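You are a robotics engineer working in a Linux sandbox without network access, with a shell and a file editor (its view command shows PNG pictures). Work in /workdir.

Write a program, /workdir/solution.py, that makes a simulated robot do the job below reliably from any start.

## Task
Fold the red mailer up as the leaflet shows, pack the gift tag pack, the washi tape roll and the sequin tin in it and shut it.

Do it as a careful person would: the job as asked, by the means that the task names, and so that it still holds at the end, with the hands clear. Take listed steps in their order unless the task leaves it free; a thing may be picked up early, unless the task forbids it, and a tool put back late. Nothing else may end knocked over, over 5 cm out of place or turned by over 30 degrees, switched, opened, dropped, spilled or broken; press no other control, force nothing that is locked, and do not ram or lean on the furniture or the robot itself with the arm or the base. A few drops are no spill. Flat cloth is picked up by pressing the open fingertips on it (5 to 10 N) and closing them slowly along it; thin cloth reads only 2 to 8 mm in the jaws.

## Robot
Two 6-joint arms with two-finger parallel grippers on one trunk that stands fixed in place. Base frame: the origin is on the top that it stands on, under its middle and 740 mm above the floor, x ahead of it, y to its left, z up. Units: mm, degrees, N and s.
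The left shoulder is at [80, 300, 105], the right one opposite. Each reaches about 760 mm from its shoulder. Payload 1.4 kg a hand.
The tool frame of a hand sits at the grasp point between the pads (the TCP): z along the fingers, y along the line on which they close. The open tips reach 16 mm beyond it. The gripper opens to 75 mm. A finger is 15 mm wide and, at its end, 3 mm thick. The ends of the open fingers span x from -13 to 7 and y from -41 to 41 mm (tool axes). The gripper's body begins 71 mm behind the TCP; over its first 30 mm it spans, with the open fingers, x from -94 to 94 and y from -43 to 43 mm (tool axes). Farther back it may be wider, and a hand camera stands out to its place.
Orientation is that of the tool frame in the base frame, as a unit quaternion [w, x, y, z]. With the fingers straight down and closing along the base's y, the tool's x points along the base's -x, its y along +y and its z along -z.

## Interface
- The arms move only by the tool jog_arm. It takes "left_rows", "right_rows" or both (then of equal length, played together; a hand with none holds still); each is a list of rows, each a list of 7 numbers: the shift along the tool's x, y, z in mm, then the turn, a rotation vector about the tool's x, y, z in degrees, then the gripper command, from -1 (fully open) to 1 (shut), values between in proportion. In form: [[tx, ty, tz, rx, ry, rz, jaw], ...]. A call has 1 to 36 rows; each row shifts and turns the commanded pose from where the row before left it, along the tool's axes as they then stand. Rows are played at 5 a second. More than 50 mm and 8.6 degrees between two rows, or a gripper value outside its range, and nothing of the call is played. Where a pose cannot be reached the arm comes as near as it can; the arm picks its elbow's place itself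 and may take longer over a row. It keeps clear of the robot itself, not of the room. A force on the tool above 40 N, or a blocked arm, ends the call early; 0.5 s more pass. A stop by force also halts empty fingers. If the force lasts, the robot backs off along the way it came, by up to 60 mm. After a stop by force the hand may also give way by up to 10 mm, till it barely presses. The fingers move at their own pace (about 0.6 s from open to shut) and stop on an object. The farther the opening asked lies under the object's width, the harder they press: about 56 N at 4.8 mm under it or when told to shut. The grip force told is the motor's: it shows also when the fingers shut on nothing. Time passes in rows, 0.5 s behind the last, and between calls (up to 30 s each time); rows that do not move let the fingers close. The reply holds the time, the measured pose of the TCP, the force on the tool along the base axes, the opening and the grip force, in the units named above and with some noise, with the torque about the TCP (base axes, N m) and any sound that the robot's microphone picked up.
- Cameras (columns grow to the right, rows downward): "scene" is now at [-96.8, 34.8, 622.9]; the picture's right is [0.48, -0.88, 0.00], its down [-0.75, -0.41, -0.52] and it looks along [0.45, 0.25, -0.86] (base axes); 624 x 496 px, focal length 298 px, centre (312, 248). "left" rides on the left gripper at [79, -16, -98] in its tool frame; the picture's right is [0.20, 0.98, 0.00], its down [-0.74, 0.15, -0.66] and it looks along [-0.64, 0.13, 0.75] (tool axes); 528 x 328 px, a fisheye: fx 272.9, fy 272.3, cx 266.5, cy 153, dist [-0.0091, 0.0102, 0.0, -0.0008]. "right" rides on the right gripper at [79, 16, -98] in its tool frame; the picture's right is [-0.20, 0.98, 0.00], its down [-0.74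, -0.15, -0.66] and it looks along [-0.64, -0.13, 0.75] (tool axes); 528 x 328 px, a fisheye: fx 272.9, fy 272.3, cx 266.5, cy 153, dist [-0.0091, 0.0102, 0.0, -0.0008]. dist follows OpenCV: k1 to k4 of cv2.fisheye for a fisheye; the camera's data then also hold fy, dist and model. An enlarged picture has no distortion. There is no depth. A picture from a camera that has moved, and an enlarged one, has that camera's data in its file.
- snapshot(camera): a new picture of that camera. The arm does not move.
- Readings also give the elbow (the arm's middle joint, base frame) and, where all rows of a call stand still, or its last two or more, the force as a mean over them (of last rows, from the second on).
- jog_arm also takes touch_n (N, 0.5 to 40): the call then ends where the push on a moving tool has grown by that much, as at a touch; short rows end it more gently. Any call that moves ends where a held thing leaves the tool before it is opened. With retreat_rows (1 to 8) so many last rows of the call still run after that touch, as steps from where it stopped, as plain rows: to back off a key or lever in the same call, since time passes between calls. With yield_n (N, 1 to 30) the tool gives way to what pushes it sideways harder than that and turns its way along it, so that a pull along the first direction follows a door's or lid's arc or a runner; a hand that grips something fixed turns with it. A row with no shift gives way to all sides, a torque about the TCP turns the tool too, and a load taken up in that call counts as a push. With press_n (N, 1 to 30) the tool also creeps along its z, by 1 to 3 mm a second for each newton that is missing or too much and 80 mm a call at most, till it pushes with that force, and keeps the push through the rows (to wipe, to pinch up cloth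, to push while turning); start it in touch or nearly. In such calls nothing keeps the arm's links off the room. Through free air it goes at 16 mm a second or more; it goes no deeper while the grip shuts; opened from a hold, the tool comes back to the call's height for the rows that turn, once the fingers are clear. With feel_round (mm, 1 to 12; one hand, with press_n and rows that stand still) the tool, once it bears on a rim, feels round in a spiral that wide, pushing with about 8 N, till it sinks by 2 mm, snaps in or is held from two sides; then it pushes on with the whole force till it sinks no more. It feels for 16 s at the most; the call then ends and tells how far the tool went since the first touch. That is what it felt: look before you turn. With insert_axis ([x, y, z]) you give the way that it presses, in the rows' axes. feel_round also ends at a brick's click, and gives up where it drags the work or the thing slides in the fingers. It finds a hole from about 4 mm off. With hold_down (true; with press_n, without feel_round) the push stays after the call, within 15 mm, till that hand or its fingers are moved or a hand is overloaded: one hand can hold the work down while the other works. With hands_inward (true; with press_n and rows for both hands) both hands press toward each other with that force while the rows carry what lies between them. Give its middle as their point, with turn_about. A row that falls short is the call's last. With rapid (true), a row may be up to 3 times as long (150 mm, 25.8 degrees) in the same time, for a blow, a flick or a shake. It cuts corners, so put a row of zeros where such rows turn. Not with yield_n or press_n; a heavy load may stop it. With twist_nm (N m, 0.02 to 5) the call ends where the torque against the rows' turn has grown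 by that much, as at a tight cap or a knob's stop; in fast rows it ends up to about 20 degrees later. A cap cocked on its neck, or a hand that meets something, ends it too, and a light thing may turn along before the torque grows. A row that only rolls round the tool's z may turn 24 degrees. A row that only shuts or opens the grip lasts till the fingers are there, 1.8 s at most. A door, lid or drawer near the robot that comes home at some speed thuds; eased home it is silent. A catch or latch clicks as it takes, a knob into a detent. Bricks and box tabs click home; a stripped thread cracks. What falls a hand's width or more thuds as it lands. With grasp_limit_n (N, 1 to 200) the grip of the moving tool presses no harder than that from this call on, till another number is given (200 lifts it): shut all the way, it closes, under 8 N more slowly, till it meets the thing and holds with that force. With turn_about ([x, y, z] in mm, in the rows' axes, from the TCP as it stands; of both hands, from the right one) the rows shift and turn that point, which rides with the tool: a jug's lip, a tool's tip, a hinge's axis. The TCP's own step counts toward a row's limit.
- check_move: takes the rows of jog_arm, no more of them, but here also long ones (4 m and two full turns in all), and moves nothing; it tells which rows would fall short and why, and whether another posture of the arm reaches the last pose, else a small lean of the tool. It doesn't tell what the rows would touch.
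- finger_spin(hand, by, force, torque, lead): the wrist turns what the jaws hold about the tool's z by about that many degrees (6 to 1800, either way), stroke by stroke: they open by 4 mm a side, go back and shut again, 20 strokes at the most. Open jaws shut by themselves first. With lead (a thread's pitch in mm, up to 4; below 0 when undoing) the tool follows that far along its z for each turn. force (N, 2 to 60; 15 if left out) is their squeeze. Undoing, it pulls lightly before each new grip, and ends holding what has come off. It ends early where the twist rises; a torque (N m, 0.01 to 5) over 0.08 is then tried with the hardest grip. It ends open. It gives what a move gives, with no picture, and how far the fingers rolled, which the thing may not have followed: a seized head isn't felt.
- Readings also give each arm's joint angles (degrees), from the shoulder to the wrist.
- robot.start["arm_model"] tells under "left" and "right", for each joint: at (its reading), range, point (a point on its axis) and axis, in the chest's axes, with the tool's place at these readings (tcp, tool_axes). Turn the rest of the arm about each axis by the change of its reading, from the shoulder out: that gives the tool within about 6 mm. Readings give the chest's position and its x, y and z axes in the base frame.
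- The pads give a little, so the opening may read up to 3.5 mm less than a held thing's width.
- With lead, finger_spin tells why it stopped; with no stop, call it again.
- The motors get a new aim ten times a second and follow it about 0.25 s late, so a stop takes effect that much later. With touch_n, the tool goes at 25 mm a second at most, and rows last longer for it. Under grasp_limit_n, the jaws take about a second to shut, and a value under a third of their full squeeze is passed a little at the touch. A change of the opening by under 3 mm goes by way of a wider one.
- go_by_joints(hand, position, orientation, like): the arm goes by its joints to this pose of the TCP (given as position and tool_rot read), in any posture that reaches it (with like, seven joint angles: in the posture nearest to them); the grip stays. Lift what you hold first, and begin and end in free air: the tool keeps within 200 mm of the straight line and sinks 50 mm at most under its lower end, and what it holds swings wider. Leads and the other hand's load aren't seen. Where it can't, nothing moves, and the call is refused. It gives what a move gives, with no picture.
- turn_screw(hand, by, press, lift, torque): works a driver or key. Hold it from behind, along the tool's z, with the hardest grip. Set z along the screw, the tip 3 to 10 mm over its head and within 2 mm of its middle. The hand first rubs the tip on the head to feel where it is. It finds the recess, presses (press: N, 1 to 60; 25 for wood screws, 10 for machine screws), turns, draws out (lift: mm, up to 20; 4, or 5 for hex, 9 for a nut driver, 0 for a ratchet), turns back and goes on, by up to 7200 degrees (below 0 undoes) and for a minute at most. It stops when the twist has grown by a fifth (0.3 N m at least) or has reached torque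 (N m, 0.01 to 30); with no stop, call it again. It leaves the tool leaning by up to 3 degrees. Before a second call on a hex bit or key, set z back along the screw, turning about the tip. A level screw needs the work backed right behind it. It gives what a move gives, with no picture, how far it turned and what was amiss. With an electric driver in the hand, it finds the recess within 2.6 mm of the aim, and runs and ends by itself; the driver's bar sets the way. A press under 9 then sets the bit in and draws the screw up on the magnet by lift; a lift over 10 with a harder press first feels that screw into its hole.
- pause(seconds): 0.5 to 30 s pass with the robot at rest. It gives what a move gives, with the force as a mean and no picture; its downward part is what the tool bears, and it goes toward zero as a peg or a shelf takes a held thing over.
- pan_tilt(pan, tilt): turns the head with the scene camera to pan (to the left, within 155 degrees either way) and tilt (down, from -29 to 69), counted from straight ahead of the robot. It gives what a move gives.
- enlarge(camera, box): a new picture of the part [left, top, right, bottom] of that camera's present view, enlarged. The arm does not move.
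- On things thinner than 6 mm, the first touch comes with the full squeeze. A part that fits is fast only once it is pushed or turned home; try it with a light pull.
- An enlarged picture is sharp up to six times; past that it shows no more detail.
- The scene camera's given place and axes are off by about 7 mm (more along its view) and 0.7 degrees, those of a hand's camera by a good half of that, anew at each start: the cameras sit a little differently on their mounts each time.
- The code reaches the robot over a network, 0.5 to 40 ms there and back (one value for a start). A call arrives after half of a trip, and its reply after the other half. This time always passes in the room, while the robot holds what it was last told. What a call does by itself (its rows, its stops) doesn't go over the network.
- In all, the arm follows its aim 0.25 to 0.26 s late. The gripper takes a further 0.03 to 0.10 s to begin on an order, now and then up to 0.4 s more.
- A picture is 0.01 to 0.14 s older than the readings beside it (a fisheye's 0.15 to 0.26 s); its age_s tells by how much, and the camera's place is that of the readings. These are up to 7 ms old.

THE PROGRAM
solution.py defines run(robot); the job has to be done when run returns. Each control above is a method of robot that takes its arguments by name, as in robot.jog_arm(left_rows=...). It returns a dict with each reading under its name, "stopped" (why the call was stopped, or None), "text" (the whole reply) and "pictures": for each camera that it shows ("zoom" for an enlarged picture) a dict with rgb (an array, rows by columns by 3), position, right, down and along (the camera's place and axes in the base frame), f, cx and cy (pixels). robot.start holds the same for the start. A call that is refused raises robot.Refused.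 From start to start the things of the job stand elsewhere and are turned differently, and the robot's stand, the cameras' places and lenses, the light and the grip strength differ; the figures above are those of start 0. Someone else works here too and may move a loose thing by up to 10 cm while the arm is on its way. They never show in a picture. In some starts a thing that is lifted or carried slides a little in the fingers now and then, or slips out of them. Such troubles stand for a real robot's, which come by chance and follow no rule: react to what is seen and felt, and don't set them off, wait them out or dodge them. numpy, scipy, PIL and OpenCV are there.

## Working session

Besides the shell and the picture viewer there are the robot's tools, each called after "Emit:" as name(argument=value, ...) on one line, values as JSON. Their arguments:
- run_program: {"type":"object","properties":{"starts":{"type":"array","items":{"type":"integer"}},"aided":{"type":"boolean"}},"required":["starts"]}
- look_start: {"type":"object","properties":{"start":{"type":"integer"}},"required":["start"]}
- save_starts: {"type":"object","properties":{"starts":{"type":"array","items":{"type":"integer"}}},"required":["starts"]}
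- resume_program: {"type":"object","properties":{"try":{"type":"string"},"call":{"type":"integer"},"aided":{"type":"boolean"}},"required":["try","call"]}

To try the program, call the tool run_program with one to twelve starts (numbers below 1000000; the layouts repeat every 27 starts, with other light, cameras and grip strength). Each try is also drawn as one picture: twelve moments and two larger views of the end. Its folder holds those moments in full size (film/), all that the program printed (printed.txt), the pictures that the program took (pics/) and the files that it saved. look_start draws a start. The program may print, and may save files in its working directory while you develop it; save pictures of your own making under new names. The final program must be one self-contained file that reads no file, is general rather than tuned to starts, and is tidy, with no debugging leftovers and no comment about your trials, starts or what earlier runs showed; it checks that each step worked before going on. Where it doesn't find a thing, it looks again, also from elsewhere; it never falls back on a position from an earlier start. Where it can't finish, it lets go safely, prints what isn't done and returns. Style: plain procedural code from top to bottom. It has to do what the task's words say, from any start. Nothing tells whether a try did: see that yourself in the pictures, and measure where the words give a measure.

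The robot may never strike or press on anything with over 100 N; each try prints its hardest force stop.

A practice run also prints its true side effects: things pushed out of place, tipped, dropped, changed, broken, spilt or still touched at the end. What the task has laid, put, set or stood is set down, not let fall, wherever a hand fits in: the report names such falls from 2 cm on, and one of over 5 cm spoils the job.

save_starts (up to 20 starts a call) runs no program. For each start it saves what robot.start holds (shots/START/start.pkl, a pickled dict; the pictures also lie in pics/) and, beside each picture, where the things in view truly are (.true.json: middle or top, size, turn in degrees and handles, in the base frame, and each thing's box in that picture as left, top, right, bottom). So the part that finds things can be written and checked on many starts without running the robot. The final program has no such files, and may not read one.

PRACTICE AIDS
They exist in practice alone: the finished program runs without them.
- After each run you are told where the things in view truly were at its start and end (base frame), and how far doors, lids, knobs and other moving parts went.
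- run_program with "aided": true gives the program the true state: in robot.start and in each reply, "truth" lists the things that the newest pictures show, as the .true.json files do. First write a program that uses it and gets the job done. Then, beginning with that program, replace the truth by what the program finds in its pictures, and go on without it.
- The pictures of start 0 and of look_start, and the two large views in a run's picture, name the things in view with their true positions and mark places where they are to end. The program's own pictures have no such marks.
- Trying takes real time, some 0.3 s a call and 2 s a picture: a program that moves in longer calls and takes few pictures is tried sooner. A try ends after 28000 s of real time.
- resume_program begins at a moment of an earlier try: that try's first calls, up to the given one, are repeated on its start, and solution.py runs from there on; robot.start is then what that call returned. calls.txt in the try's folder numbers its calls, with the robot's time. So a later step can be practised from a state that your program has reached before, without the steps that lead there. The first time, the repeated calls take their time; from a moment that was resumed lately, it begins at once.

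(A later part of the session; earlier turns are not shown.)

View /workdir/my/o.png

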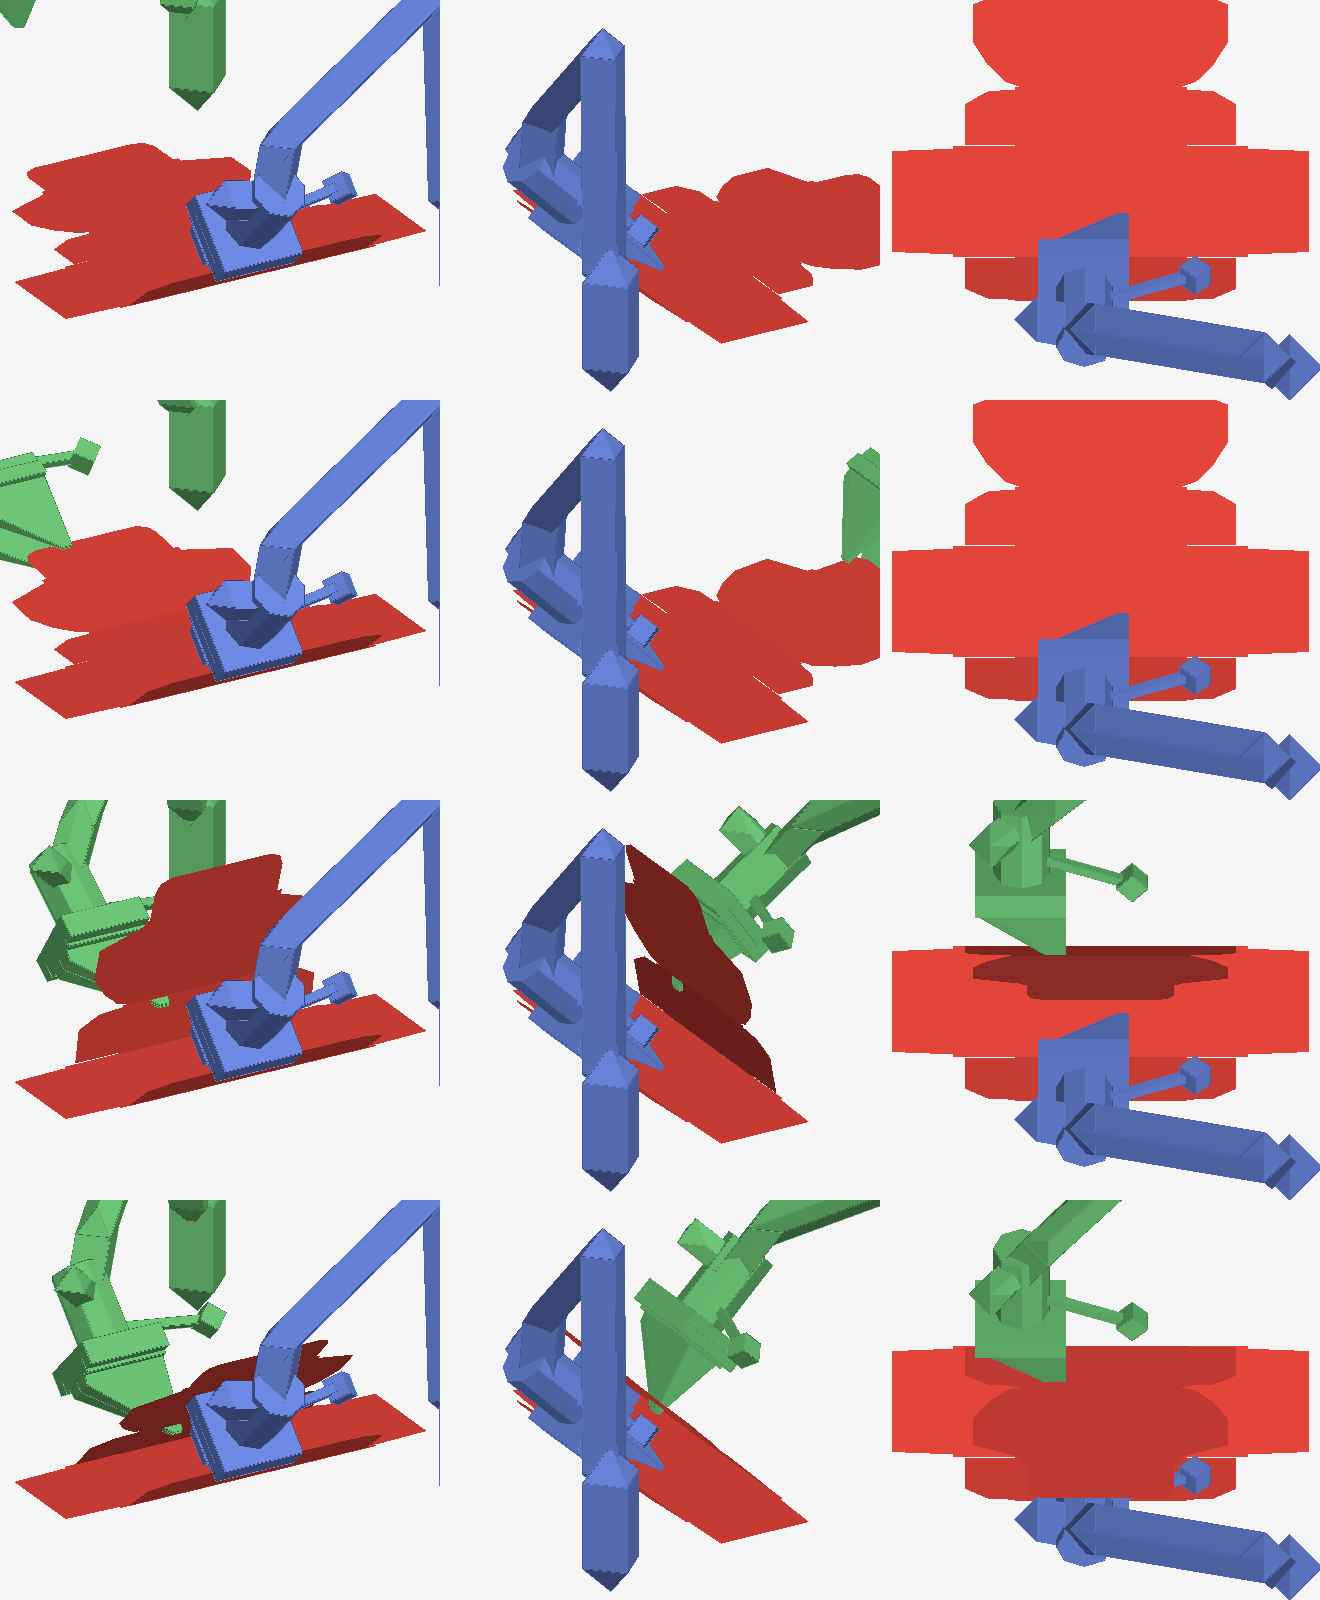

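```bash
cd /workdir; ls; ls my; wc -l my/*.py; cat my/lib.py
```

```text
b.sh
my
pics
r.sh
runs
shots
solution.py
start0
blank.png
cm.py
dbg.py
dry.py
e10.py
e11.py
e12.py
e7.py
e8.py
e9.py
g.png
geo.py
kin.py
leaf.png
lib.py
m0.png
m1.png
m2.png
mo.py
mont.py
o.png
old
ops.py
rect.py
state.py
stiff.py
t.py
top.py
v1.py
   34 my/cm.py
   57 my/dbg.py
   58 my/dry.py
   12 my/e10.py
    8 my/e11.py
   15 my/e12.py
   16 my/e7.py
   21 my/e8.py
   15 my/e9.py
   95 my/geo.py
   24 my/kin.py
  289 my/lib.py
   16 my/mo.py
   20 my/mont.py
  163 my/ops.py
   23 my/rect.py
   12 my/state.py
   13 my/stiff.py
   12 my/t.py
   15 my/top.py
   20 my/v1.py
  938 total
import numpy as np, pickle, cv2
from scipy.spatial.transform import Rotation as Rot
np.set_printoptions(precision=1, suppress=True, linewidth=200)
UP = np.array([0., 0., 1.])
BASE = {'left': np.array([60., 300., 0.]), 'right': np.array([60., -300., 0.])}
LIMITS = np.array([[-148, 148], [-88, 118], [2, 175], [-88, 88], [-88, 88], [-118, 118]], float)
S = {}


def unit(v):
    v = np.asarray(v, float)
    return v / np.linalg.norm(v)


def turn(axis, deg):
    return Rot.from_rotvec(unit(axis) * np.radians(deg)).as_matrix()


def frame(z, x):
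    z = unit(z)
    x = unit(np.asarray(x, float) - z * np.dot(x, z))
    return np.column_stack([x, np.cross(z, x), z])


def ik(hand, P, R):
    W = P - 166.3 * R[:, 2] - 44 * R[:, 0] - BASE[hand]
    az = np.arctan2(W[1], W[0])
    r = np.array([np.cos(az), np.sin(az), 0])
    n = np.cross(UP, r)
    side = np.arcsin(np.clip(R[:, 2] @ n, -1, 1))
    pitch = np.arctan2(R[:, 2] @ r, R[2, 2]) % (2 * np.pi)
    u, v = W @ r - 20 - 74 * np.sin(pitch), W[2] - 105 - 74 * np.cos(pitch)
    c = (u * u + v * v - 264 ** 2 - 252.2 ** 2) / (2 * 264 * 252.2)
    e = np.arccos(np.clip(c, -1, 1))
    sh = np.arctan2(u, v) - np.arctan2(252.2 * np.sin(e), 264 + 252.2 * np.cos(e))
    el = e + np.radians(13.76)
    x0 = r * np.cos(pitch) - UP * np.sin(pitch)
    roll = np.arctan2(np.cross(x0, R[:, 0]) @ R[:, 2], x0 @ R[:, 0])
    q = np.degrees([az, sh, el, pitch - sh - el, side, roll])
    slack = min((q - LIMITS[:, 0]).min(), (LIMITS[:, 1] - q).min(), np.degrees(e) - 12 if c < 1 else -12 - 100 * (c - 1))
    return q, slack


def fk(hand, q):
    az, sh, el, wr, side, roll = np.radians(q)
    r = np.array([np.cos(az), np.sin(az), 0])
    n = np.cross(UP, r)
    along = lambda a: r * np.sin(a) + UP * np.cos(a)
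    pitch = sh + el + wr
    W = BASE[hand] + 20 * r + 105 * UP + 264 * along(sh) + 252.2 * along(sh + el - np.radians(13.76)) + 74 * along(pitch)
    z = along(pitch) * np.cos(side) + n * np.sin(side)
    R = frame(z, turn(z, np.degrees(roll)) @ along(pitch + np.pi / 2))
    return W + 166.3 * z + 44 * R[:, 0], R


def note(r):
    S['last'] = r
    return r


def measured(hand):
    r = S['last']
    w, x, y, z = r[hand + '_tool_rot']
    return np.array(r[hand + '_position'], float), Rot.from_quat([x, y, z, w]).as_matrix()


def force(hand):
    return np.array(S['last'][hand + '_ft_force'])


def sync(hand):
    S['cmd'][hand] = measured(hand)


def begin(robot):
    S.update(robot=robot, last=robot.start, cmd={}, jaw={})
    for h in BASE:
        sync(h)
        S['jaw'][h] = 1 - 2 * min(robot.start[h + '_width'], 75) / 75
        if S['jaw'][h] > 0.9: S['jaw'][h] = 1
        if S['jaw'][h] < -0.97: S['jaw'][h] = -1


def dense(start, poses, step, ang=7.0):
    out = []
    P0, R0 = start
    for P, R in poses:
        rv = Rot.from_matrix(R0.T @ R).as_rotvec()
        n = int(max(1, np.ceil(np.linalg.norm(P - P0) / step - 1e-6), np.ceil(np.degrees(np.linalg.norm(rv)) / ang - 1e-6)))
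        out += [(P0 + (P - P0) * k / n, R0 @ Rot.from_rotvec(rv * k / n).as_matrix()) for k in range(1, n + 1)]
        P0, R0 = P, R
    return out


def play(paths, jaws=None, **opts):
    n = max(len(p) for p in paths.values())
    S['jaw'].update(jaws or {})
    for h, path in paths.items():
        sl = [ik(h, *p)[1] for p in path]
        if min(sl) < 0: print('UNREACH', h, int(np.argmin(sl)), len(sl), ik(h, *path[int(np.argmin(sl))]))
    for a in range(0, n, 36):
        rows = {}
        for h, path in paths.items():
            P0, R0 = S['cmd'][h]
            rows[h + '_rows'] = []
            for k in range(a, min(n, a + 36)):
                P, R = path[min(k, len(path) - 1)]
                rows[h + '_rows'].append([*map(float, R0.T @ (P - P0)), *map(float, Rot.from_matrix(R0.T @ R).as_rotvec(degrees=True)), float(S['jaw'][h])])
                P0, R0 = P, R
            S['cmd'][h] = P0, R0
        r = note(S['robot'].jog_arm(**rows, **opts))
        short = [k for k in r if 'reach' in k or 'clear' in k]
        if r['stopped'] or short:
            print('STOP', r['stopped'], [(k, r[k]) for k in short])
            for h in paths:
                sync(h)
            return r
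    return r


def move(hand, poses, step=30, jaw=None, **opts):
    return play({hand: dense(S['cmd'][hand], poses, step)}, None if jaw is None else {hand: jaw}, **opts)


def shift(hand, d, step=30, **opts):
    P, R = S['cmd'][hand]
    return move(hand, [(P + np.asarray(d, float), R)], step, **opts)


def grip(hand, jaw, rows=3, **opts):
    return play({hand: [S['cmd'][hand]] * rows}, {hand: jaw}, **opts)


def joint_path(hand, P, R):
    q0, q1 = ik(hand, *S['cmd'][hand])[0], ik(hand, P, R)[0]
    n = int(max(2, np.abs(q1 - q0).max() / 5))
    return dense(S['cmd'][hand], [fk(hand, q0 + (q1 - q0) * k / n) for k in range(1, n)] + [(P, R)], 45, 8.2)


def swing(hand, P, R, jaw=None):
    return play({hand: joint_path(hand, np.asarray(P, float), R)}, None if jaw is None else {hand: jaw})


def settle(hand, tol=1.0, tries=3):
    goal = S['cmd'][hand]
    for _ in range(tries):
        sync(hand)
        if np.linalg.norm(S['cmd'][hand][0] - goal[0]) < tol:
            break
        move(hand, [goal, goal])
    S['cmd'][hand] = goal


def project(c, P):
    d = np.asarray(P, float) - c['position']
    z = d @ c['along']
    return np.stack([c['cx'] + c['f'] * (d @ c['right']) / z, c['cy'] + c['f'] * (d @ c['down']) / z], -1)


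def snap(cam='scene'):
    r = S['robot'].snapshot(camera=cam)
    S['truth'] = r.get('truth')
    S[cam] = r['pictures'][cam]
    return S[cam]


def zoom(P, half=60):
    if 'scene' not in S: snap()
    u, v = project(S['scene'], P)
    H, W = S['scene']['rgb'].shape[:2]
    hv = half * H / W
    u, v = np.clip(u, half, W - half), np.clip(v, hv, H - hv)
    r = S['robot'].enlarge(camera='scene', box=[int(u - half), int(v - hv), int(u + half), int(v + hv)])
    S['truth'] = r.get('truth')
    return r['pictures']['zoom']


def head(pan, tilt):
    note(S['robot'].pan_tilt(pan=float(pan), tilt=float(tilt)))
    return snap()


def jacobian(hand, q):
    P0, R0 = fk(hand, q)
    J = np.zeros((6, 6))
    for i in range(6):
        P, R = fk(hand, q + 0.01 * np.eye(6)[i])
        J[:, i] = np.r_[P - P0, Rot.from_matrix(R @ R0.T).as_rotvec()] / np.radians(0.01)
    return J


STIFF = np.array([80., 80, 60, 10, 12, 10]) * 1000
TIP = np.array([-1., 0, 15.])


def pose_at(hand, p, R, F=None, tip=TIP):
    P = np.asarray(p, float) - R @ tip
    if F is None:
        return P, R
    q = ik(hand, P, R)[0]
    tau = jacobian(hand, q).T @ np.r_[F, np.cross(R @ tip, F)]
    return fk(hand, q + np.degrees(tau / STIFF))


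def leaning(hand, p, tilt, roll=0):
    r = unit((np.asarray(p) - BASE[hand]) * [1, 1, 0])
    z = -UP * np.cos(np.radians(tilt)) + r * np.sin(np.radians(tilt))
    return frame(z, turn(z, roll) @ -r)


def both(left, right, step=30, jaws=None, **opts):
    paths = {'left': [], 'right': []}
    at = dict(S['cmd'])
    for a, b in zip(left, right):
        n = max(len(dense(at['left'], [a], step)), len(dense(at['right'], [b], step)))
        for h, (P, R) in (('left', a), ('right', b)):
            P0, R0 = at[h]
            rv = Rot.from_matrix(R0.T @ R).as_rotvec()
            paths[h] += [(P0 + (P - P0) * k / n, R0 @ Rot.from_rotvec(rv * k / n).as_matrix()) for k in range(1, n + 1)]
            at[h] = P, R
    return play(paths, jaws, **opts)


def panel_table():
    span = lambda x, y0, y1: [(-x, y0), (x, y0), (x, y1), (-x, y1)]
    table = {'floor': (None, 0, (0, 0), span(98.3, -61.5, 61.5)),
             'front': ('floor', 61.5, (0, -1), span(95, -125.5, -61.5)),
             'back': ('floor', 61.5, (0, 1), span(95, 61.5, 126.5)),
             'lid': ('back', 126.5, (0, 1), span(87, 126.5, 245.7)),
             'tuck': ('lid', 245.7, (0, 1), [(-81, 245.7), (81, 245.7), (81, 286), (76, 298), (64, 304), (-64, 304), (-76, 298), (-81, 286)])}
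    for s in (1, -1):
        side = lambda points, t=1: [(s * x, t * y) for x, y in points]
        ear = [(95, 64), (150.5, 64), (150.5, 108), (125, 122), (95, 124)]
        table.update({('front ear', s): ('front', 95, (s, 0), side(ear, -1)),
                      ('back ear', s): ('back', 95, (s, 0), side(ear)),
                      ('wing', s): ('lid', 87, (s, 0), side([(87, 127), (105, 133), (125, 152), (141, 177), (141, 219), (87, 239)])),
                      ('outer', s): ('floor', 98.3, (s, 0), side([(98.3, -61.5), (163.3, -61.5), (163.3, 61.5), (98.3, 61.5)])),
                      ('top', s): (('outer', s), 163.3, (s, 0), side([(163.3, -58), (170.1, -58), (170.1, 58), (163.3, 58)])),
                      ('inner', s): (('top', s), 170.1, (s, 0), side([(170.1, -58), (231, -55.5), (231, 55.5), (170.1, 58)]))})
    return {k: (parent, at, np.array([*d, 0.]), np.array([(x, y, 1.5) for x, y in outline])) for k, (parent, at, d, outline) in table.items()}


PANELS = panel_table()


def fold(box):
    placed = {}
    for name, (parent, at, d, _) in PANELS.items():
        if parent is None:
            placed[name] = turn(UP, box['yaw']), np.array([box['x'], box['y'], 0.])
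            continue
        R, t = placed[parent]
        hinge = d * at + 1.5 * UP
        Q = turn(np.cross(d, UP), box.get(name, 0))
        placed[name] = R @ Q, t + R @ (hinge - Q @ hinge)
    return placed


def on(box, name, x, y, z=1.5):
    R, t = fold(box)[name]
    return t + R @ np.array([x, y, z], float)


def tool(hand, p, z, y):
    z = unit(z)
    return max((frame(z, np.cross(s * np.asarray(y, float), z)) for s in (1, -1)), key=lambda R: ik(hand, *pose_at(hand, p, R))[1])


def lean(d, deg):
    return -UP * np.cos(np.radians(deg)) + unit(d) * np.sin(np.radians(deg))


def tip_of(hand, tip=TIP):
    P, R = measured(hand)
    return P + R @ tip


def press(hand, p, R, newtons):
    move(hand, [pose_at(hand, p + 12 * UP, R)], step=20)
    settle(hand, tries=1)
    move(hand, [pose_at(hand, p, R), pose_at(hand, p, R, -4 * UP)], step=8)
    p = tip_of(hand)
    move(hand, [pose_at(hand, p, R, -newtons * UP)], step=12)
    S['held', hand] = p, R


def unpress(hand, rise=40):
    p, R = tip_of(hand), S.pop(('held', hand))[1]
    move(hand, [pose_at(hand, p, R), pose_at(hand, p + rise * UP, R)], step=15)
```

```bash
cd /workdir; cat my/ops.py; cat my/dbg.py; cat my/e12.py; cat r.sh; cat b.sh; cat my/state.py
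```

```text
SIDE = {'left': 1, 'right': -1}
OTHER = {'left': 'right', 'right': 'left'}


def jaw_for(gap):
    return 1 - gap / 37.5


def home(hand):
    p = np.array([290., SIDE[hand] * 300, 120])
    return pose_at(hand, p, leaning(hand, p, 15))


def axes(box):
    B = turn(UP, box['yaw'])
    return B[:, 0], B[:, 1]


def back_off(hand, by=70):
    P, R = S['cmd'][hand]
    move(hand, [(P - by * R[:, 2], R)])


def reach(hand, p, R, jaw, by=70, tip=TIP):
    swing(hand, *pose_at(hand, p - by * R[:, 2], R, tip=tip), jaw=jaw)


def pad_of(R, facing, gap):
    return TIP - np.sign(R[:, 1] @ facing) * np.array([0, gap / 2, 0])


def hold(hand, p, R, newtons, by=60):
    reach(hand, p + 12 * UP, R, 1, by)
    press(hand, p, R, newtons)
    st(hand, 'hold')


def slide(box, goal):
    p = on(box, 'floor', 0, 0, 3)
    hand = 'left' if p[1] > -60 else 'right'
    d = np.r_[goal - p[:2], 0]
    p = p + 35 * unit(d)
    R = leaning(hand, p + d / 2, 15)
    reach(hand, p + 12 * UP, R, 1)
    move(hand, [pose_at(hand, p + 12 * UP, R)])
    settle(hand, tries=1)
    move(hand, [pose_at(hand, p, R), pose_at(hand, p, R, -1.5 * UP)], step=8)
    p = tip_of(hand)
    st(hand, 'touch')
    move(hand, [pose_at(hand, p + d * k, R, -1.5 * UP + 3 * unit(d)) for k in (0, 0.6, 1.15)], step=12)
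    st(hand, 'slid')
    S['held', hand] = p, R
    unpress(hand, 70)


def touch_edge(hand, edge, inward, R, gap, newtons):
    pad = pad_of(R, inward, gap)
    at = lambda p, F=None: pose_at(hand, p, R, F, pad)
    start = edge * [1, 1, 0] - 12 * inward
    move(hand, [at(start + 12 * UP)], jaw=jaw_for(gap))
    settle(hand, tries=1)
    move(hand, [at(start), at(start, -2 * UP)], step=6)
    p = edge * [1, 1, 0] + tip_of(hand, pad)[2] * UP
    move(hand, [at(p, -1.5 * UP + 2 * inward), at(p, -1.5 * UP + newtons * inward)], step=8)
    st(hand, 'push', pad)
    return tip_of(hand, pad), at, pad


def arc(p, inward, radius, deg):
    a = np.radians(deg)
    along, across = inward * np.cos(a) - UP * np.sin(a), inward * np.sin(a) + UP * np.cos(a)
    return p + radius * (inward - along), along, across


def raise_front(box, worker):
    holder, m = OTHER[worker], SIDE[worker]
    ex, ey = axes(box)
    h = on(box, 'floor', -15 * m, 25, 3)
    hold(holder, h, leaning(holder, h, 30), 20)
    edge = on(box, 'front', 35 * m, -125.5)
    R = tool(worker, edge, lean(ey, 10), ey)
    reach(worker, edge - 12 * ey + 12 * UP, R, jaw_for(40), 50, pad_of(R, ey, 40))
    for attempt in range(3):
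        p, at, pad = touch_edge(worker, edge, ey, R, 40, 10)
        for a in (8, 16, 24):
            q, along, across = arc(p, ey, 64, a)
            move(worker, [at(q, 10 * along + 3.5 * across)], step=5)
            st(worker, 'rise', pad)
        if attempt and tb()['front'] > 12 or DRY:
            break
        move(worker, [at(tip_of(worker, pad) - 20 * ey)], step=15)
    path = []
    for a, n in [(32, 9), (40, 7), (50, 5), (60, 3)]:
        q, along, across = arc(p, ey, 64, a)
        path.append(at(q - 0.15 * a * UP, n * along + 4 * across))
    move(worker, path, step=6)
    st(worker, 'rise', pad)
    crease = p + 64 * ey
    move(worker, [at(crease - 12 * ey + 42 * UP, 4.5 * ey), at(crease - 6 * ey + 22 * UP, 4.5 * ey - 2 * UP)], step=6)
    st(worker, 'upright', pad)
    move(worker, [pose_at(worker, tip_of(worker, pad), R)] * 3, jaw=1)
    st(worker, 'gripped'); expect(0, 'gripped', front=80)
    unpress(holder, 70)
    swing(holder, *home(holder))


def carry(hand, box, goal):
    P, R = measured(hand)
    C0, C1 = np.array([box['x'], box['y'], 0]), np.array([goal[0], goal[1], 0])
    path = []
    for t in np.linspace(0, 1, 11):
        Q = turn(UP, t * (goal[2] - box['yaw']))
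        path.append((C0 + t * (C1 - C0) + Q @ (P - C0) + 8 * UP, Q @ R))
    move(hand, path, step=20)
    settle(hand, tries=1)
    shift(hand, -7 * UP)
    st(hand, 'carried'); expect(0, 'carried', x=goal[0], y=goal[1], yaw=goal[2])


def raise_back(box, worker):
    holder, m = OTHER[worker], SIDE[worker]
    ex, ey = axes(box)
    h = on(box, 'floor', -25 * m, -15, 3)
    hold(holder, h, tool(holder, h, lean(ey, 45), ey), 10, 80)
    expect(1, 'hold')
    edge = on(box, 'tuck', 45 * m, 304)
    R = tool(worker, edge, lean(-ey, 10), ey)
    reach(worker, edge + 12 * ey + 12 * UP, R, jaw_for(40), 50, pad_of(R, -ey, 40))
    p, at, pad = touch_edge(worker, edge, -ey, R, 40, 4.5)
    path = []
    for a in range(6, 43, 6):
        q, along, across = arc(p, -ey, 243, a)
        path.append(at(q, 4 * along + 1.3 * across))
    move(worker, path, step=12)
    st(worker, 'lifted', pad)
    move(worker, [at(tip_of(worker, pad) + 30 * ey + 10 * UP), at(p + 30 * ey + 70 * UP)], step=25)
    st(worker, 'set', pad)
    crease = on(box, 'floor', 45 * m, 61.5, 0)
    spot = lambda r, a: crease + r * (ey * np.cos(np.radians(a)) + UP * np.sin(np.radians(a)))
    R = tool(worker, spot(260, 5), lean(-ey, 60), UP)
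    pad = pad_of(R, UP, 40)
    at = lambda p, tilt, F=None, tip=pad: pose_at(worker, p, frame(lean(-ey, tilt), R[:, 0]), F, tip)
    swing(worker, *at(spot(255, 0) + 40 * UP, 55))
    move(worker, [at(spot(255, 0) + 14 * UP, 60)])
    settle(worker, tries=1)
    move(worker, [at(spot(255, 0) + 4 * UP, 60), at(spot(222, 0) + 4 * UP, 60)], step=10)
    st(worker, 'under', pad); expect(1, 'under', lid=7)
    move(worker, [at(spot(215, a), 60 + a / 3) for a in range(10, 71, 10)], step=20)
    st(worker, 'up', pad); expect(0, 'up', back=62, lid=12)
    move(worker, [at(spot(260, 65), 80), at(spot(270, 40), 70)], step=25)
    move(worker, [at(spot(270, 15), 65, tip=TIP)], jaw=1)
    st(worker, 'set'); expect(0, 'set', back=30, lid=7)
    move(worker, [at(spot(r, a), t, tip=TIP) for r, a, t in [(215, 20, 65), (200, 45, 70), (160, 60, 75), (110, 75, 70), (70, 90, 60), (58, 105, 55)]], step=15)
    st(worker, 'upright'); expect(1, 'upright', back=100)
    for a, n in [(120, 5), (135, 5), (142, 7)]:
        move(worker, [at(spot(55, a), 45, n * arc(crease, -ey, 1, a)[2], TIP)], step=8)
        st(worker, 'over')
    expect(1, 'over', back=135, lid=0)
    note(S['robot'].pause(seconds=30)); st(worker, '30s')
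    move(worker, [at(spot(r, a), t, tip=TIP) for r, a, t in [(58, 105, 55), (70, 75, 60), (110, 45, 60), (170, 35, 55)]], step=15)
    st(worker, 'free'); expect(0, 'free', back=72)
import copy
STATE=None; DRY=False

KNOWN = {}
NAMES = {'front wall': 'front', 'back wall': 'back', 'lid': 'lid', 'tuck flap': 'tuck'}
for _s, _n in ((1, 'right '), (-1, 'left ')):
    for _a, _b in (('front ear', 'front ear'), ('back ear', 'back ear'), ('lid wing', 'wing'), ('outer wall', 'outer'), ('wall top', 'top'), ('inner wall', 'inner')):
        NAMES[_n + _a] = (_b, _s)
def learn(r):
    for t in r.get('truth') or []: KNOWN[t['name']] = t
def tb():
    m = KNOWN['red mailer']
    box = dict(x=m['centre'][0], y=m['centre'][1], yaw=m['yaw'])
    for n, k in NAMES.items():
        if 'red mailer ' + n in KNOWN: box[k] = KNOWN['red mailer ' + n]['now']
    return box
def short(k): return k[0].upper() if isinstance(k, str) else ''.join(w[0] for w in k[0].split()) + '+-'[k[1] < 0]
def ts():
    b = tb(); m = KNOWN['red mailer']
    return f"({b['x']:.0f},{b['y']:.0f},{b['yaw']:.0f}" + (f" t{m['tilt']:.0f} z{m['centre'][2]:.0f}" if m['tilt'] or m['centre'][2] > 2 else '') + ') ' + ' '.join(f'{short(k)}{v:.0f}' for k, v in b.items() if k in PANELS and abs(v) > 1)
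def tip_at(hand, tip=TIP):
    P, R = measured(hand)
    return P + R @ tip
def st(hand, tag='', tip=TIP):
    b = tb(); B = turn(UP, b['yaw'])
    i = lambda v: ','.join('%.0f' % a for a in v)
    mark(tag)
    print(tag, hand[0], i(B.T @ (tip_at(hand, tip) - [b['x'], b['y'], 0])), 'F', i(B.T @ force(hand)), ts())
LOG = []
_note = note
def note(r):
    learn(r)
    if 'cmd' in S: LOG.append(dict(clock=r.get('clock', 0), known=dict(KNOWN), r={k: v for k, v in r.items() if k not in ('pictures', 'text', 'truth')},
                                   S=copy.deepcopy({k: v for k, v in S.items() if k not in ('robot', 'last', 'scene', 'left', 'right', 'truth', 'strict')})))
    return _note(r)
_snap = snap
def snap(cam='scene'):
    c = _snap(cam); learn(S); return c
def dump(): pickle.dump(LOG, open('log.pkl', 'wb'))
def axes(b):
    B = turn(UP, b['yaw']); return B[:, 0], B[:, 1]
def expect(*a, **k): pass
_play = play
def play(paths, jaws=None, **opts):
    r = _play(paths, jaws, **opts)
    if S.get('strict') and (r['stopped'] or [k for k in r if 'reach' in k]) and 'touch_n' not in opts:
        st('left'); st('right'); snap(); dump(); raise SystemExit
    return r
def mark(tag):
    if LOG and tag:
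        LOG[-1].setdefault('tags', []).append(tag)
        LOG[-1]['S'] = copy.deepcopy({k: v for k, v in S.items() if k not in ('robot', 'last', 'scene', 'left', 'right', 'truth', 'strict')})
_begin = begin
def begin(robot):
    _begin(robot); S['strict'] = 1
    if STATE: S.update(STATE[0]); KNOWN.update(STATE[1])
    learn(robot.start)
def run(robot):
    begin(robot); head(5,60)
    play({h: joint_path(h,*home(h)) for h in BASE}); snap()
    for k in range(3):
        b=tb(); goal=np.array([np.clip(b['x']+10,215,255),10])
        if np.hypot(b['x']-goal[0],b['y']-goal[1])<40: break
        slide(b,goal); expect(0,'slid',x=goal[0],y=goal[1]); snap()
    swing('left',*home('left')); snap(); b=tb(); st('left','F')
    W='right' if b['yaw']<=90 else 'left'
    raise_front(b,W)
    carry(W,tb(),(270,115*SIDE[W],90+90*SIDE[W]))
    grip(W,jaw_for(75)); back_off(W,60); snap(); st(W,'opt3'); expect(0,'',front=40)
    raise_back(tb(),OTHER[W])
    swing(OTHER[W],*home(OTHER[W])); unpress(W,15); back_off(W,80); snap(); st(W,'end')
    dump()
#!/bin/bash
# r.sh exp [run call]: build an experiment, optionally from a saved state, and dry-run it
cd /workdir; if [ -n "$2" ]; then python3 my/state.py $2 $3 > /tmp/state.py; else echo > /tmp/state.py; fi
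./b.sh my/lib.py my/dbg.py /tmp/state.py my/ops.py my/$1.py; [ -n "$2" ] && python3 my/dry.py
#!/bin/bash
cd /workdir; cat "$@" > solution.py; python3 -c "import solution"
import sys,glob,pickle,numpy as np
d=glob.glob(f'/workdir/runs/{sys.argv[1]}*')[0]
calls=[l.split() for l in open(d+'/calls.txt') if l[0].isdigit()]
L=pickle.load(open(d+'/log.pkl','rb'))
if len(sys.argv)==2:
    for e in L:
        if e.get('tags'): 
            n=[c[0] for c in calls if abs(float(c[1])-e['clock'])<0.11]; print(n[-1] if n else '?',*e['tags'],end='; ')
    print(); sys.exit()
t=float([c for c in calls if c[0]==sys.argv[2]][0][1])
e=[e for e in L if e['clock']<t+0.11][-1]
print('import base64; STATE=pickle.loads(base64.b64decode(%r))'%__import__('base64').b64encode(pickle.dumps((e['S'],e['known']))))
```

```bash
cd /workdir; cat my/geo.py; cat my/dry.py; cat my/mo.py
```

```text
import sys;sys.path.insert(0,'/workdir/my')
from lib import *
from PIL import Image
def hand_solids(hand,gap):
    out={}
    for s in (1,-1):
        g=gap/2
        out['fing%+d'%s]=np.array([(x,s*(g+t*k),z) for x,z,t in [(5,15,2.5),(-7,15,2.5),(5,-15,7),(-37,-15,7),(5,-70,24),(-95,-70,24),(-95,-57,20)] for k in (0,1)],float)
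    bx=lambda a,b:np.array([(x,y,z) for x in (a[0],b[0]) for y in (a[1],b[1]) for z in (a[2],b[2])],float)
    out['rack']=bx((-95,-gap/2-32,-85),(5,gap/2+32,-68))
    out['body']=bx((-95,-47,-100),(5,47,-72))
    t=np.linspace(0,2*np.pi,9)[:-1]
    out['motor']=np.array([(-44+31*np.cos(a),31*np.sin(a),z) for a in t for z in (-100,-195)])
    cy=-16 if hand=='left' else 16
    out['cam']=np.array([(79+a,cy+b,-98+c) for a,c in [(17,0),(-17,0),(0,17),(0,-17)] for b in (-13,13)],float)
    out['stalk']=np.array([(x,y+b,z+c) for x,y,z in [(-15,0,-118),(70,cy,-100)] for b in (-5,5) for c in (-5,5)],float)
    return out
def fill(V,n=5):
    t=np.linspace(0,1,n+1)[1:-1,None,None]
    i,j=np.triu_indices(len(V),1)
    return np.vstack([V,(V[i]*(1-t)+V[j]*t).reshape(-1,3)])
def links(hand,P,R):
    az,sh,el,wr,side,roll=np.radians(ik(hand,P,R)[0])
    r=np.array([np.cos(az),np.sin(az),0]); along=lambda a:r*np.sin(a)+UP*np.cos(a)
    s=BASE[hand]+20*r+105*UP; e=s+264*along(sh); j=e+252.2*along(sh+el-np.radians(13.76)); w=j+74*along(sh+el+wr)
    x0=along(sh+el+wr+np.pi/2)
    cam=P+R@[79,-16 if hand=='left' else 16,-98]
    return dict(base=(BASE[hand],BASE[hand]+105*UP,45),upper=(s,e,35),fore=(e,j,35),wrist=(j,w,35),m5=(w,w-55*x0,30),motor=(w,w+80*R[:,2],32),body=(P+R@[-75,0,-72],P+R@[-15,0,-72],45),fing=(P+R@[-30,0,-50],P+R@[0,0,10],20),cam=(cam,cam,18),stalk=(P+R@[-20,0,-118],cam,6))
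def segd(a,b):
    t=np.linspace(0,1,12)[:,None]; A=a[0]+(a[1]-a[0])*t; d=b[1]-b[0]
    s=np.clip((A-b[0])@d/max(d@d,1e-9),0,1)[:,None]
    return np.linalg.norm(A-b[0]-s*d,axis=1).min()-a[2]-b[2]
POLE=(np.array([-10,0,0.]),np.array([-70,0,600.]),25)
def poly_dist(pts,name,placed):
    R,t=placed[name]; L=(pts-t)@R; V=PANELS[name][3][:,:2]
    e=np.roll(V,-1,0)-V; d=L[:,None,:2]-V
    s=np.clip((d*e).sum(2)/(e*e).sum(1),0,1); dist=np.linalg.norm(d-s[...,None]*e,axis=2).min(1)
    cr=e[:,0]*d[...,1]-e[:,1]*d[...,0]; ins=(cr>=0).all(1)|(cr<=0).all(1)
    return np.hypot(np.where(ins,0,dist),L[:,2]-1.5)-1.5
def selfclear(poses):
    L={h:links(h,*poses[h]) for h in poses}; c={}
    for h in L:
        for a in ['body','fing','cam','motor','stalk']:
            for b in ['base','upper']: c[h[0]+'.'+a+'-'+b]=segd(L[h][a],L[h][b])
        for a in L[h]: c[h[0]+'.'+a+'-pole']=segd(L[h][a],POLE)
    if len(L)==2:
        for a in L['left']:
            for b in L['right']: c['l.'+a+'-r.'+b]=segd(L['left'][a],L['right'][b])
    k=min(c,key=c.get); return k,round(c[k])
def report(poses,gaps,box=None,lim=12,tag=''):
    out=[tag]
    for h,(P,R) in poses.items():
        q,sl=ik(h,P,R); out.append(f'{h[0]} q={np.round(q).astype(int)} sl={sl:.0f}')
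        pts={k:P+fill(V,8)@R.T for k,V in hand_solids(h,gaps[h]).items()}
        for k,(a,b,r) in links(h,P,R).items():
            if k in('fore','wrist','m5'): pts[k]=(np.linspace(a,b,12)[:,None]+r*np.vstack([np.eye(3),-np.eye(3)])).reshape(-1,3)
        near=[f'{k}/table {p[:,2].min():.0f}' for k,p in pts.items() if p[:,2].min()<lim and not k.startswith('fing')]
        if box:
            pl=fold(box)
            for k,p in pts.items():
                for n in PANELS:
                    d=poly_dist(p,n,pl).min()
                    if d<lim and (pl[n][0][2,2]<0.999 or not k.startswith('fing')): near.append(f"{k}/{n if isinstance(n,str) else n[0]+'%+d'%n[1]} {d:.0f}")
        out.append(', '.join(near))
    out.append('self %s %d'%selfclear(poses)); print(' | '.join(out))
def draw(poses,gaps,box,views=((60,25),(150,25),(90,89)),scale=0.9,size=(440,400),centre=None):
    from scipy.spatial import ConvexHull
    ims=[]; C=np.array([box['x'],box['y'],70.]) if centre is None else centre
    polys=[]
    pl=fold(box)
    for n,(R,t) in pl.items():
        V=PANELS[n][3]@R.T+t; m=V.mean(0)
        for a,b in zip(V,np.roll(V,-1,0)):
            ab=(a+b)/2
            for tri in ([m,(m+a)/2,(m+ab)/2],[m,(m+b)/2,(m+ab)/2],[(m+a)/2,a,ab,(m+ab)/2],[(m+b)/2,b,ab,(m+ab)/2]): polys.append((np.array(tri),(230,70,60),R[:,2]))
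    for h,(P,R) in poses.items():
        so=[P+V@R.T for V in hand_solids(h,gaps[h]).values()]
        for k,(a,b,r) in links(h,P,R).items():
            if k in('base','upper','fore','wrist','m5'): so.append((np.array([a,b])[:,None]+0.8*r*np.vstack([np.eye(3),-np.eye(3)])).reshape(-1,3))
        for V in so:
            H=ConvexHull(V,qhull_options='QJ')
            for s,e in zip(H.simplices,H.equations): polys.append((V[s],(110,140,230) if h=='left' else (110,200,120),e[:3]))
    for az,el in views:
        v=turn(UP,az)@np.array([np.cos(np.radians(el)),0,np.sin(np.radians(el))]); r=unit(np.cross(UP,v)); u=np.cross(v,r)
        im=np.full((size[1],size[0],3),245,'u1'); zb=np.full(size[::-1],-1e9)
        for V,col,n in polys:
            p=np.stack([size[0]/2+scale*(V-C)@r,size[1]/2-scale*(V-C)@u],1); dep=(V-C)@v
            x0,y0=np.maximum(np.floor(p.min(0)).astype(int),0); x1,y1=np.minimum(np.ceil(p.max(0)).astype(int)+1,size)
            if x1<=x0 or y1<=y0 or abs(n@v)<0.02: continue
            m=np.zeros((y1-y0,x1-x0),'u1'); cv2.fillConvexPoly(m,np.round((p-[x0,y0])*16).astype('i4'),1,shift=4)
            Y,X=np.mgrid[y0:y1,x0:x1]; d=dep[0]-((X-p[0,0])*(n@r)-(Y-p[0,1])*(n@u))/scale/(n@v)
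            k=(m>0)&(d>zb[y0:y1,x0:x1]); zb[y0:y1,x0:x1][k]=d[k]; im[y0:y1,x0:x1][k]=np.array(col)*(0.45+0.55*abs(n@unit(v+0.6*UP+0.3*r)))
        ims.append(im)
    return np.hstack(ims)
def show(ims): Image.fromarray(np.vstack(ims)).save('/workdir/my/o.png')
import sys,pickle,json;sys.path.insert(0,'/workdir/my');sys.path.insert(0,'/workdir')
import geo,numpy as np
import solution as M
from scipy.spatial.transform import Rotation as Rot
if M.STATE: M.KNOWN.update(M.STATE[1])
box=eval(sys.argv[1]) if len(sys.argv)>1 else M.tb()
raw=M.pose_at; seen=set()
def warn(k,msg):
    if k not in seen: seen.add(k); print('!!',msg)
def where():
    f=sys._getframe(); 
    while f and f.f_code.co_name not in('run',): f=f.f_back
    return f.f_lineno if f else 0
def pose_at(hand,p,R,F=None,tip=M.TIP):
    if F is not None:
        q,sl=M.ik(hand,*raw(hand,p,R,F,tip))
        if sl<1: warn(('L',where(),hand),f'line {where()} loaded {hand} q={np.round(q)} slack {sl:.0f}')
    return raw(hand,p,R,None,tip)
M.pose_at=pose_at
class Mock:
    Refused=RuntimeError
    def __init__(s):
        s.pose={h:(np.array([397.,sg*295,115]),np.diag([-1.,1,-1])) for h,sg in(('left',1),('right',-1))}; s.gap={h:75 for h in s.pose}; s.rows=0; s.calls=0
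        if M.STATE: s.pose=dict(M.STATE[0]['cmd']); s.gap={h:37.5*(1-j) for h,j in M.STATE[0]['jaw'].items()}
        for k in [k for k in (M.STATE[0] if M.STATE else []) if k[0]=='held' and M.STATE[0][k]]: s.pose[k[1]]=M.STATE[0]['cmd'][k[1]]=raw(k[1],*M.STATE[0][k])
        s.start=s.reply()
    def reply(s):
        r={'stopped':None,'text':'','pictures':{k:dict(rgb=np.zeros((496,624,3),'u1'),position=np.array([-97,0,620.]),right=np.array([0,-1.,0]),down=np.array([-.86,0,-.5]),along=np.array([.5,0,-.86]),f=298,cx=312,cy=248) for k in('scene','zoom','left','right')}}
        for h,(P,R) in s.pose.items():
            x,y,z,w=Rot.from_matrix(R).as_quat()
            r.update({h+'_position':P,h+'_tool_rot':[w,x,y,z],h+'_ft_force':[0,0,0.],h+'_wrist_torque':[0,0,0.],h+'_width':s.gap[h],h+'_finger_force':0})
        r['truth']=[dict(name='red mailer',centre=[box['x'],box['y'],2],yaw=box['yaw'],tilt=0)]+[dict(name='red mailer '+n,now=box.get(k,0)) for n,k in M.NAMES.items()]
        return r
    def jog_arm(s,**k):
        rows={h:k[h+'_rows'] for h in s.pose if h+'_rows' in k}; s.calls+=1
        for i in range(len(list(rows.values())[0])):
            s.rows+=1
            for h in rows:
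                r=rows[h][i]; P,R=s.pose[h]; s.pose[h]=P+R@r[:3],R@Rot.from_rotvec(r[3:6],degrees=True).as_matrix(); s.gap[h]=37.5*(1-r[6])
                if np.linalg.norm(r[:3])>50 or np.linalg.norm(r[3:6])>8.6: warn(('row',where()),f'line {where()} row too long')
                P,R=s.pose[h]
                for n,V in geo.hand_solids(h,s.gap[h]).items():
                    z=(P+V@R.T)[:,2].min()
                    if z<(5 if not n.startswith('fing') else -8): warn((n,where(),h),f'line {where()} {h} {n} z={z:.0f}')
            n,d=geo.selfclear(s.pose)
            if d<8: warn((n,where()),f'line {where()} self {n} {d}')
        return s.reply()
    def __getattr__(s,n): return lambda **k:s.reply()
rob=Mock()
def expect(show=False,tag='',**k):
    for n,v in k.items(): box[eval(n.replace('_p',"',1)").replace('_m',"',-1)").replace('fe',"('front ear").replace('be',"('back ear").replace('outer',"('outer").replace('inner',"('inner").replace('top',"('top").replace('wing',"('wing")) if n[-2:] in('_p','_m') else n]=v
    M.note(rob.reply())
    geo.report(rob.pose,rob.gap,box,tag=tag)
    if show: IMS.append(geo.draw(rob.pose,rob.gap,box))
IMS=[]; M.DRY=True
M.expect=expect; M.st=lambda *a,**k:None; M.dump=lambda:None
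M.run(rob); print('calls',rob.calls,'rows',rob.rows)
if IMS: geo.show(IMS)
import sys,glob,numpy as np,cv2,os
from PIL import Image
run=sorted(glob.glob('/workdir/runs/*'))[-1] if sys.argv[1]=='l' else sorted(glob.glob(f'/workdir/runs/{sys.argv[1]}*'))[0]
pat=sys.argv[2]; cols=int(sys.argv[3]); sc=float(sys.argv[4])
fs=sorted(f for p in pat.split(',') for f in glob.glob(f'{run}/pics/*{p}.png'))
if len(sys.argv)>5: fs=eval('fs['+sys.argv[5]+']') if ':' in sys.argv[5] else [fs[int(i)] for i in sys.argv[5].split(',')]
W,H=int(624*sc),int(496*sc)
ims=[]
for f in fs:
    im=np.array(Image.open(f).convert('RGB')); k=min(W/im.shape[1],H/im.shape[0])
    im=cv2.resize(im,(int(im.shape[1]*k),int(im.shape[0]*k)),interpolation=cv2.INTER_AREA)
    im=(255*(im/255.)**0.8).astype('u1')
    o=np.zeros((H,W,3),'u1');o[:im.shape[0],:im.shape[1]]=im
    cv2.putText(o,os.path.basename(f)[:-4],(3,14),0,.45,(0,255,255),1); ims.append(o)
while len(ims)%cols: ims.append(np.zeros((H,W,3),'u1'))
Image.fromarray(np.vstack([np.hstack(ims[i:i+cols]) for i in range(0,len(ims),cols)])).save('/workdir/my/o.png'); print(run,len(fs))
```

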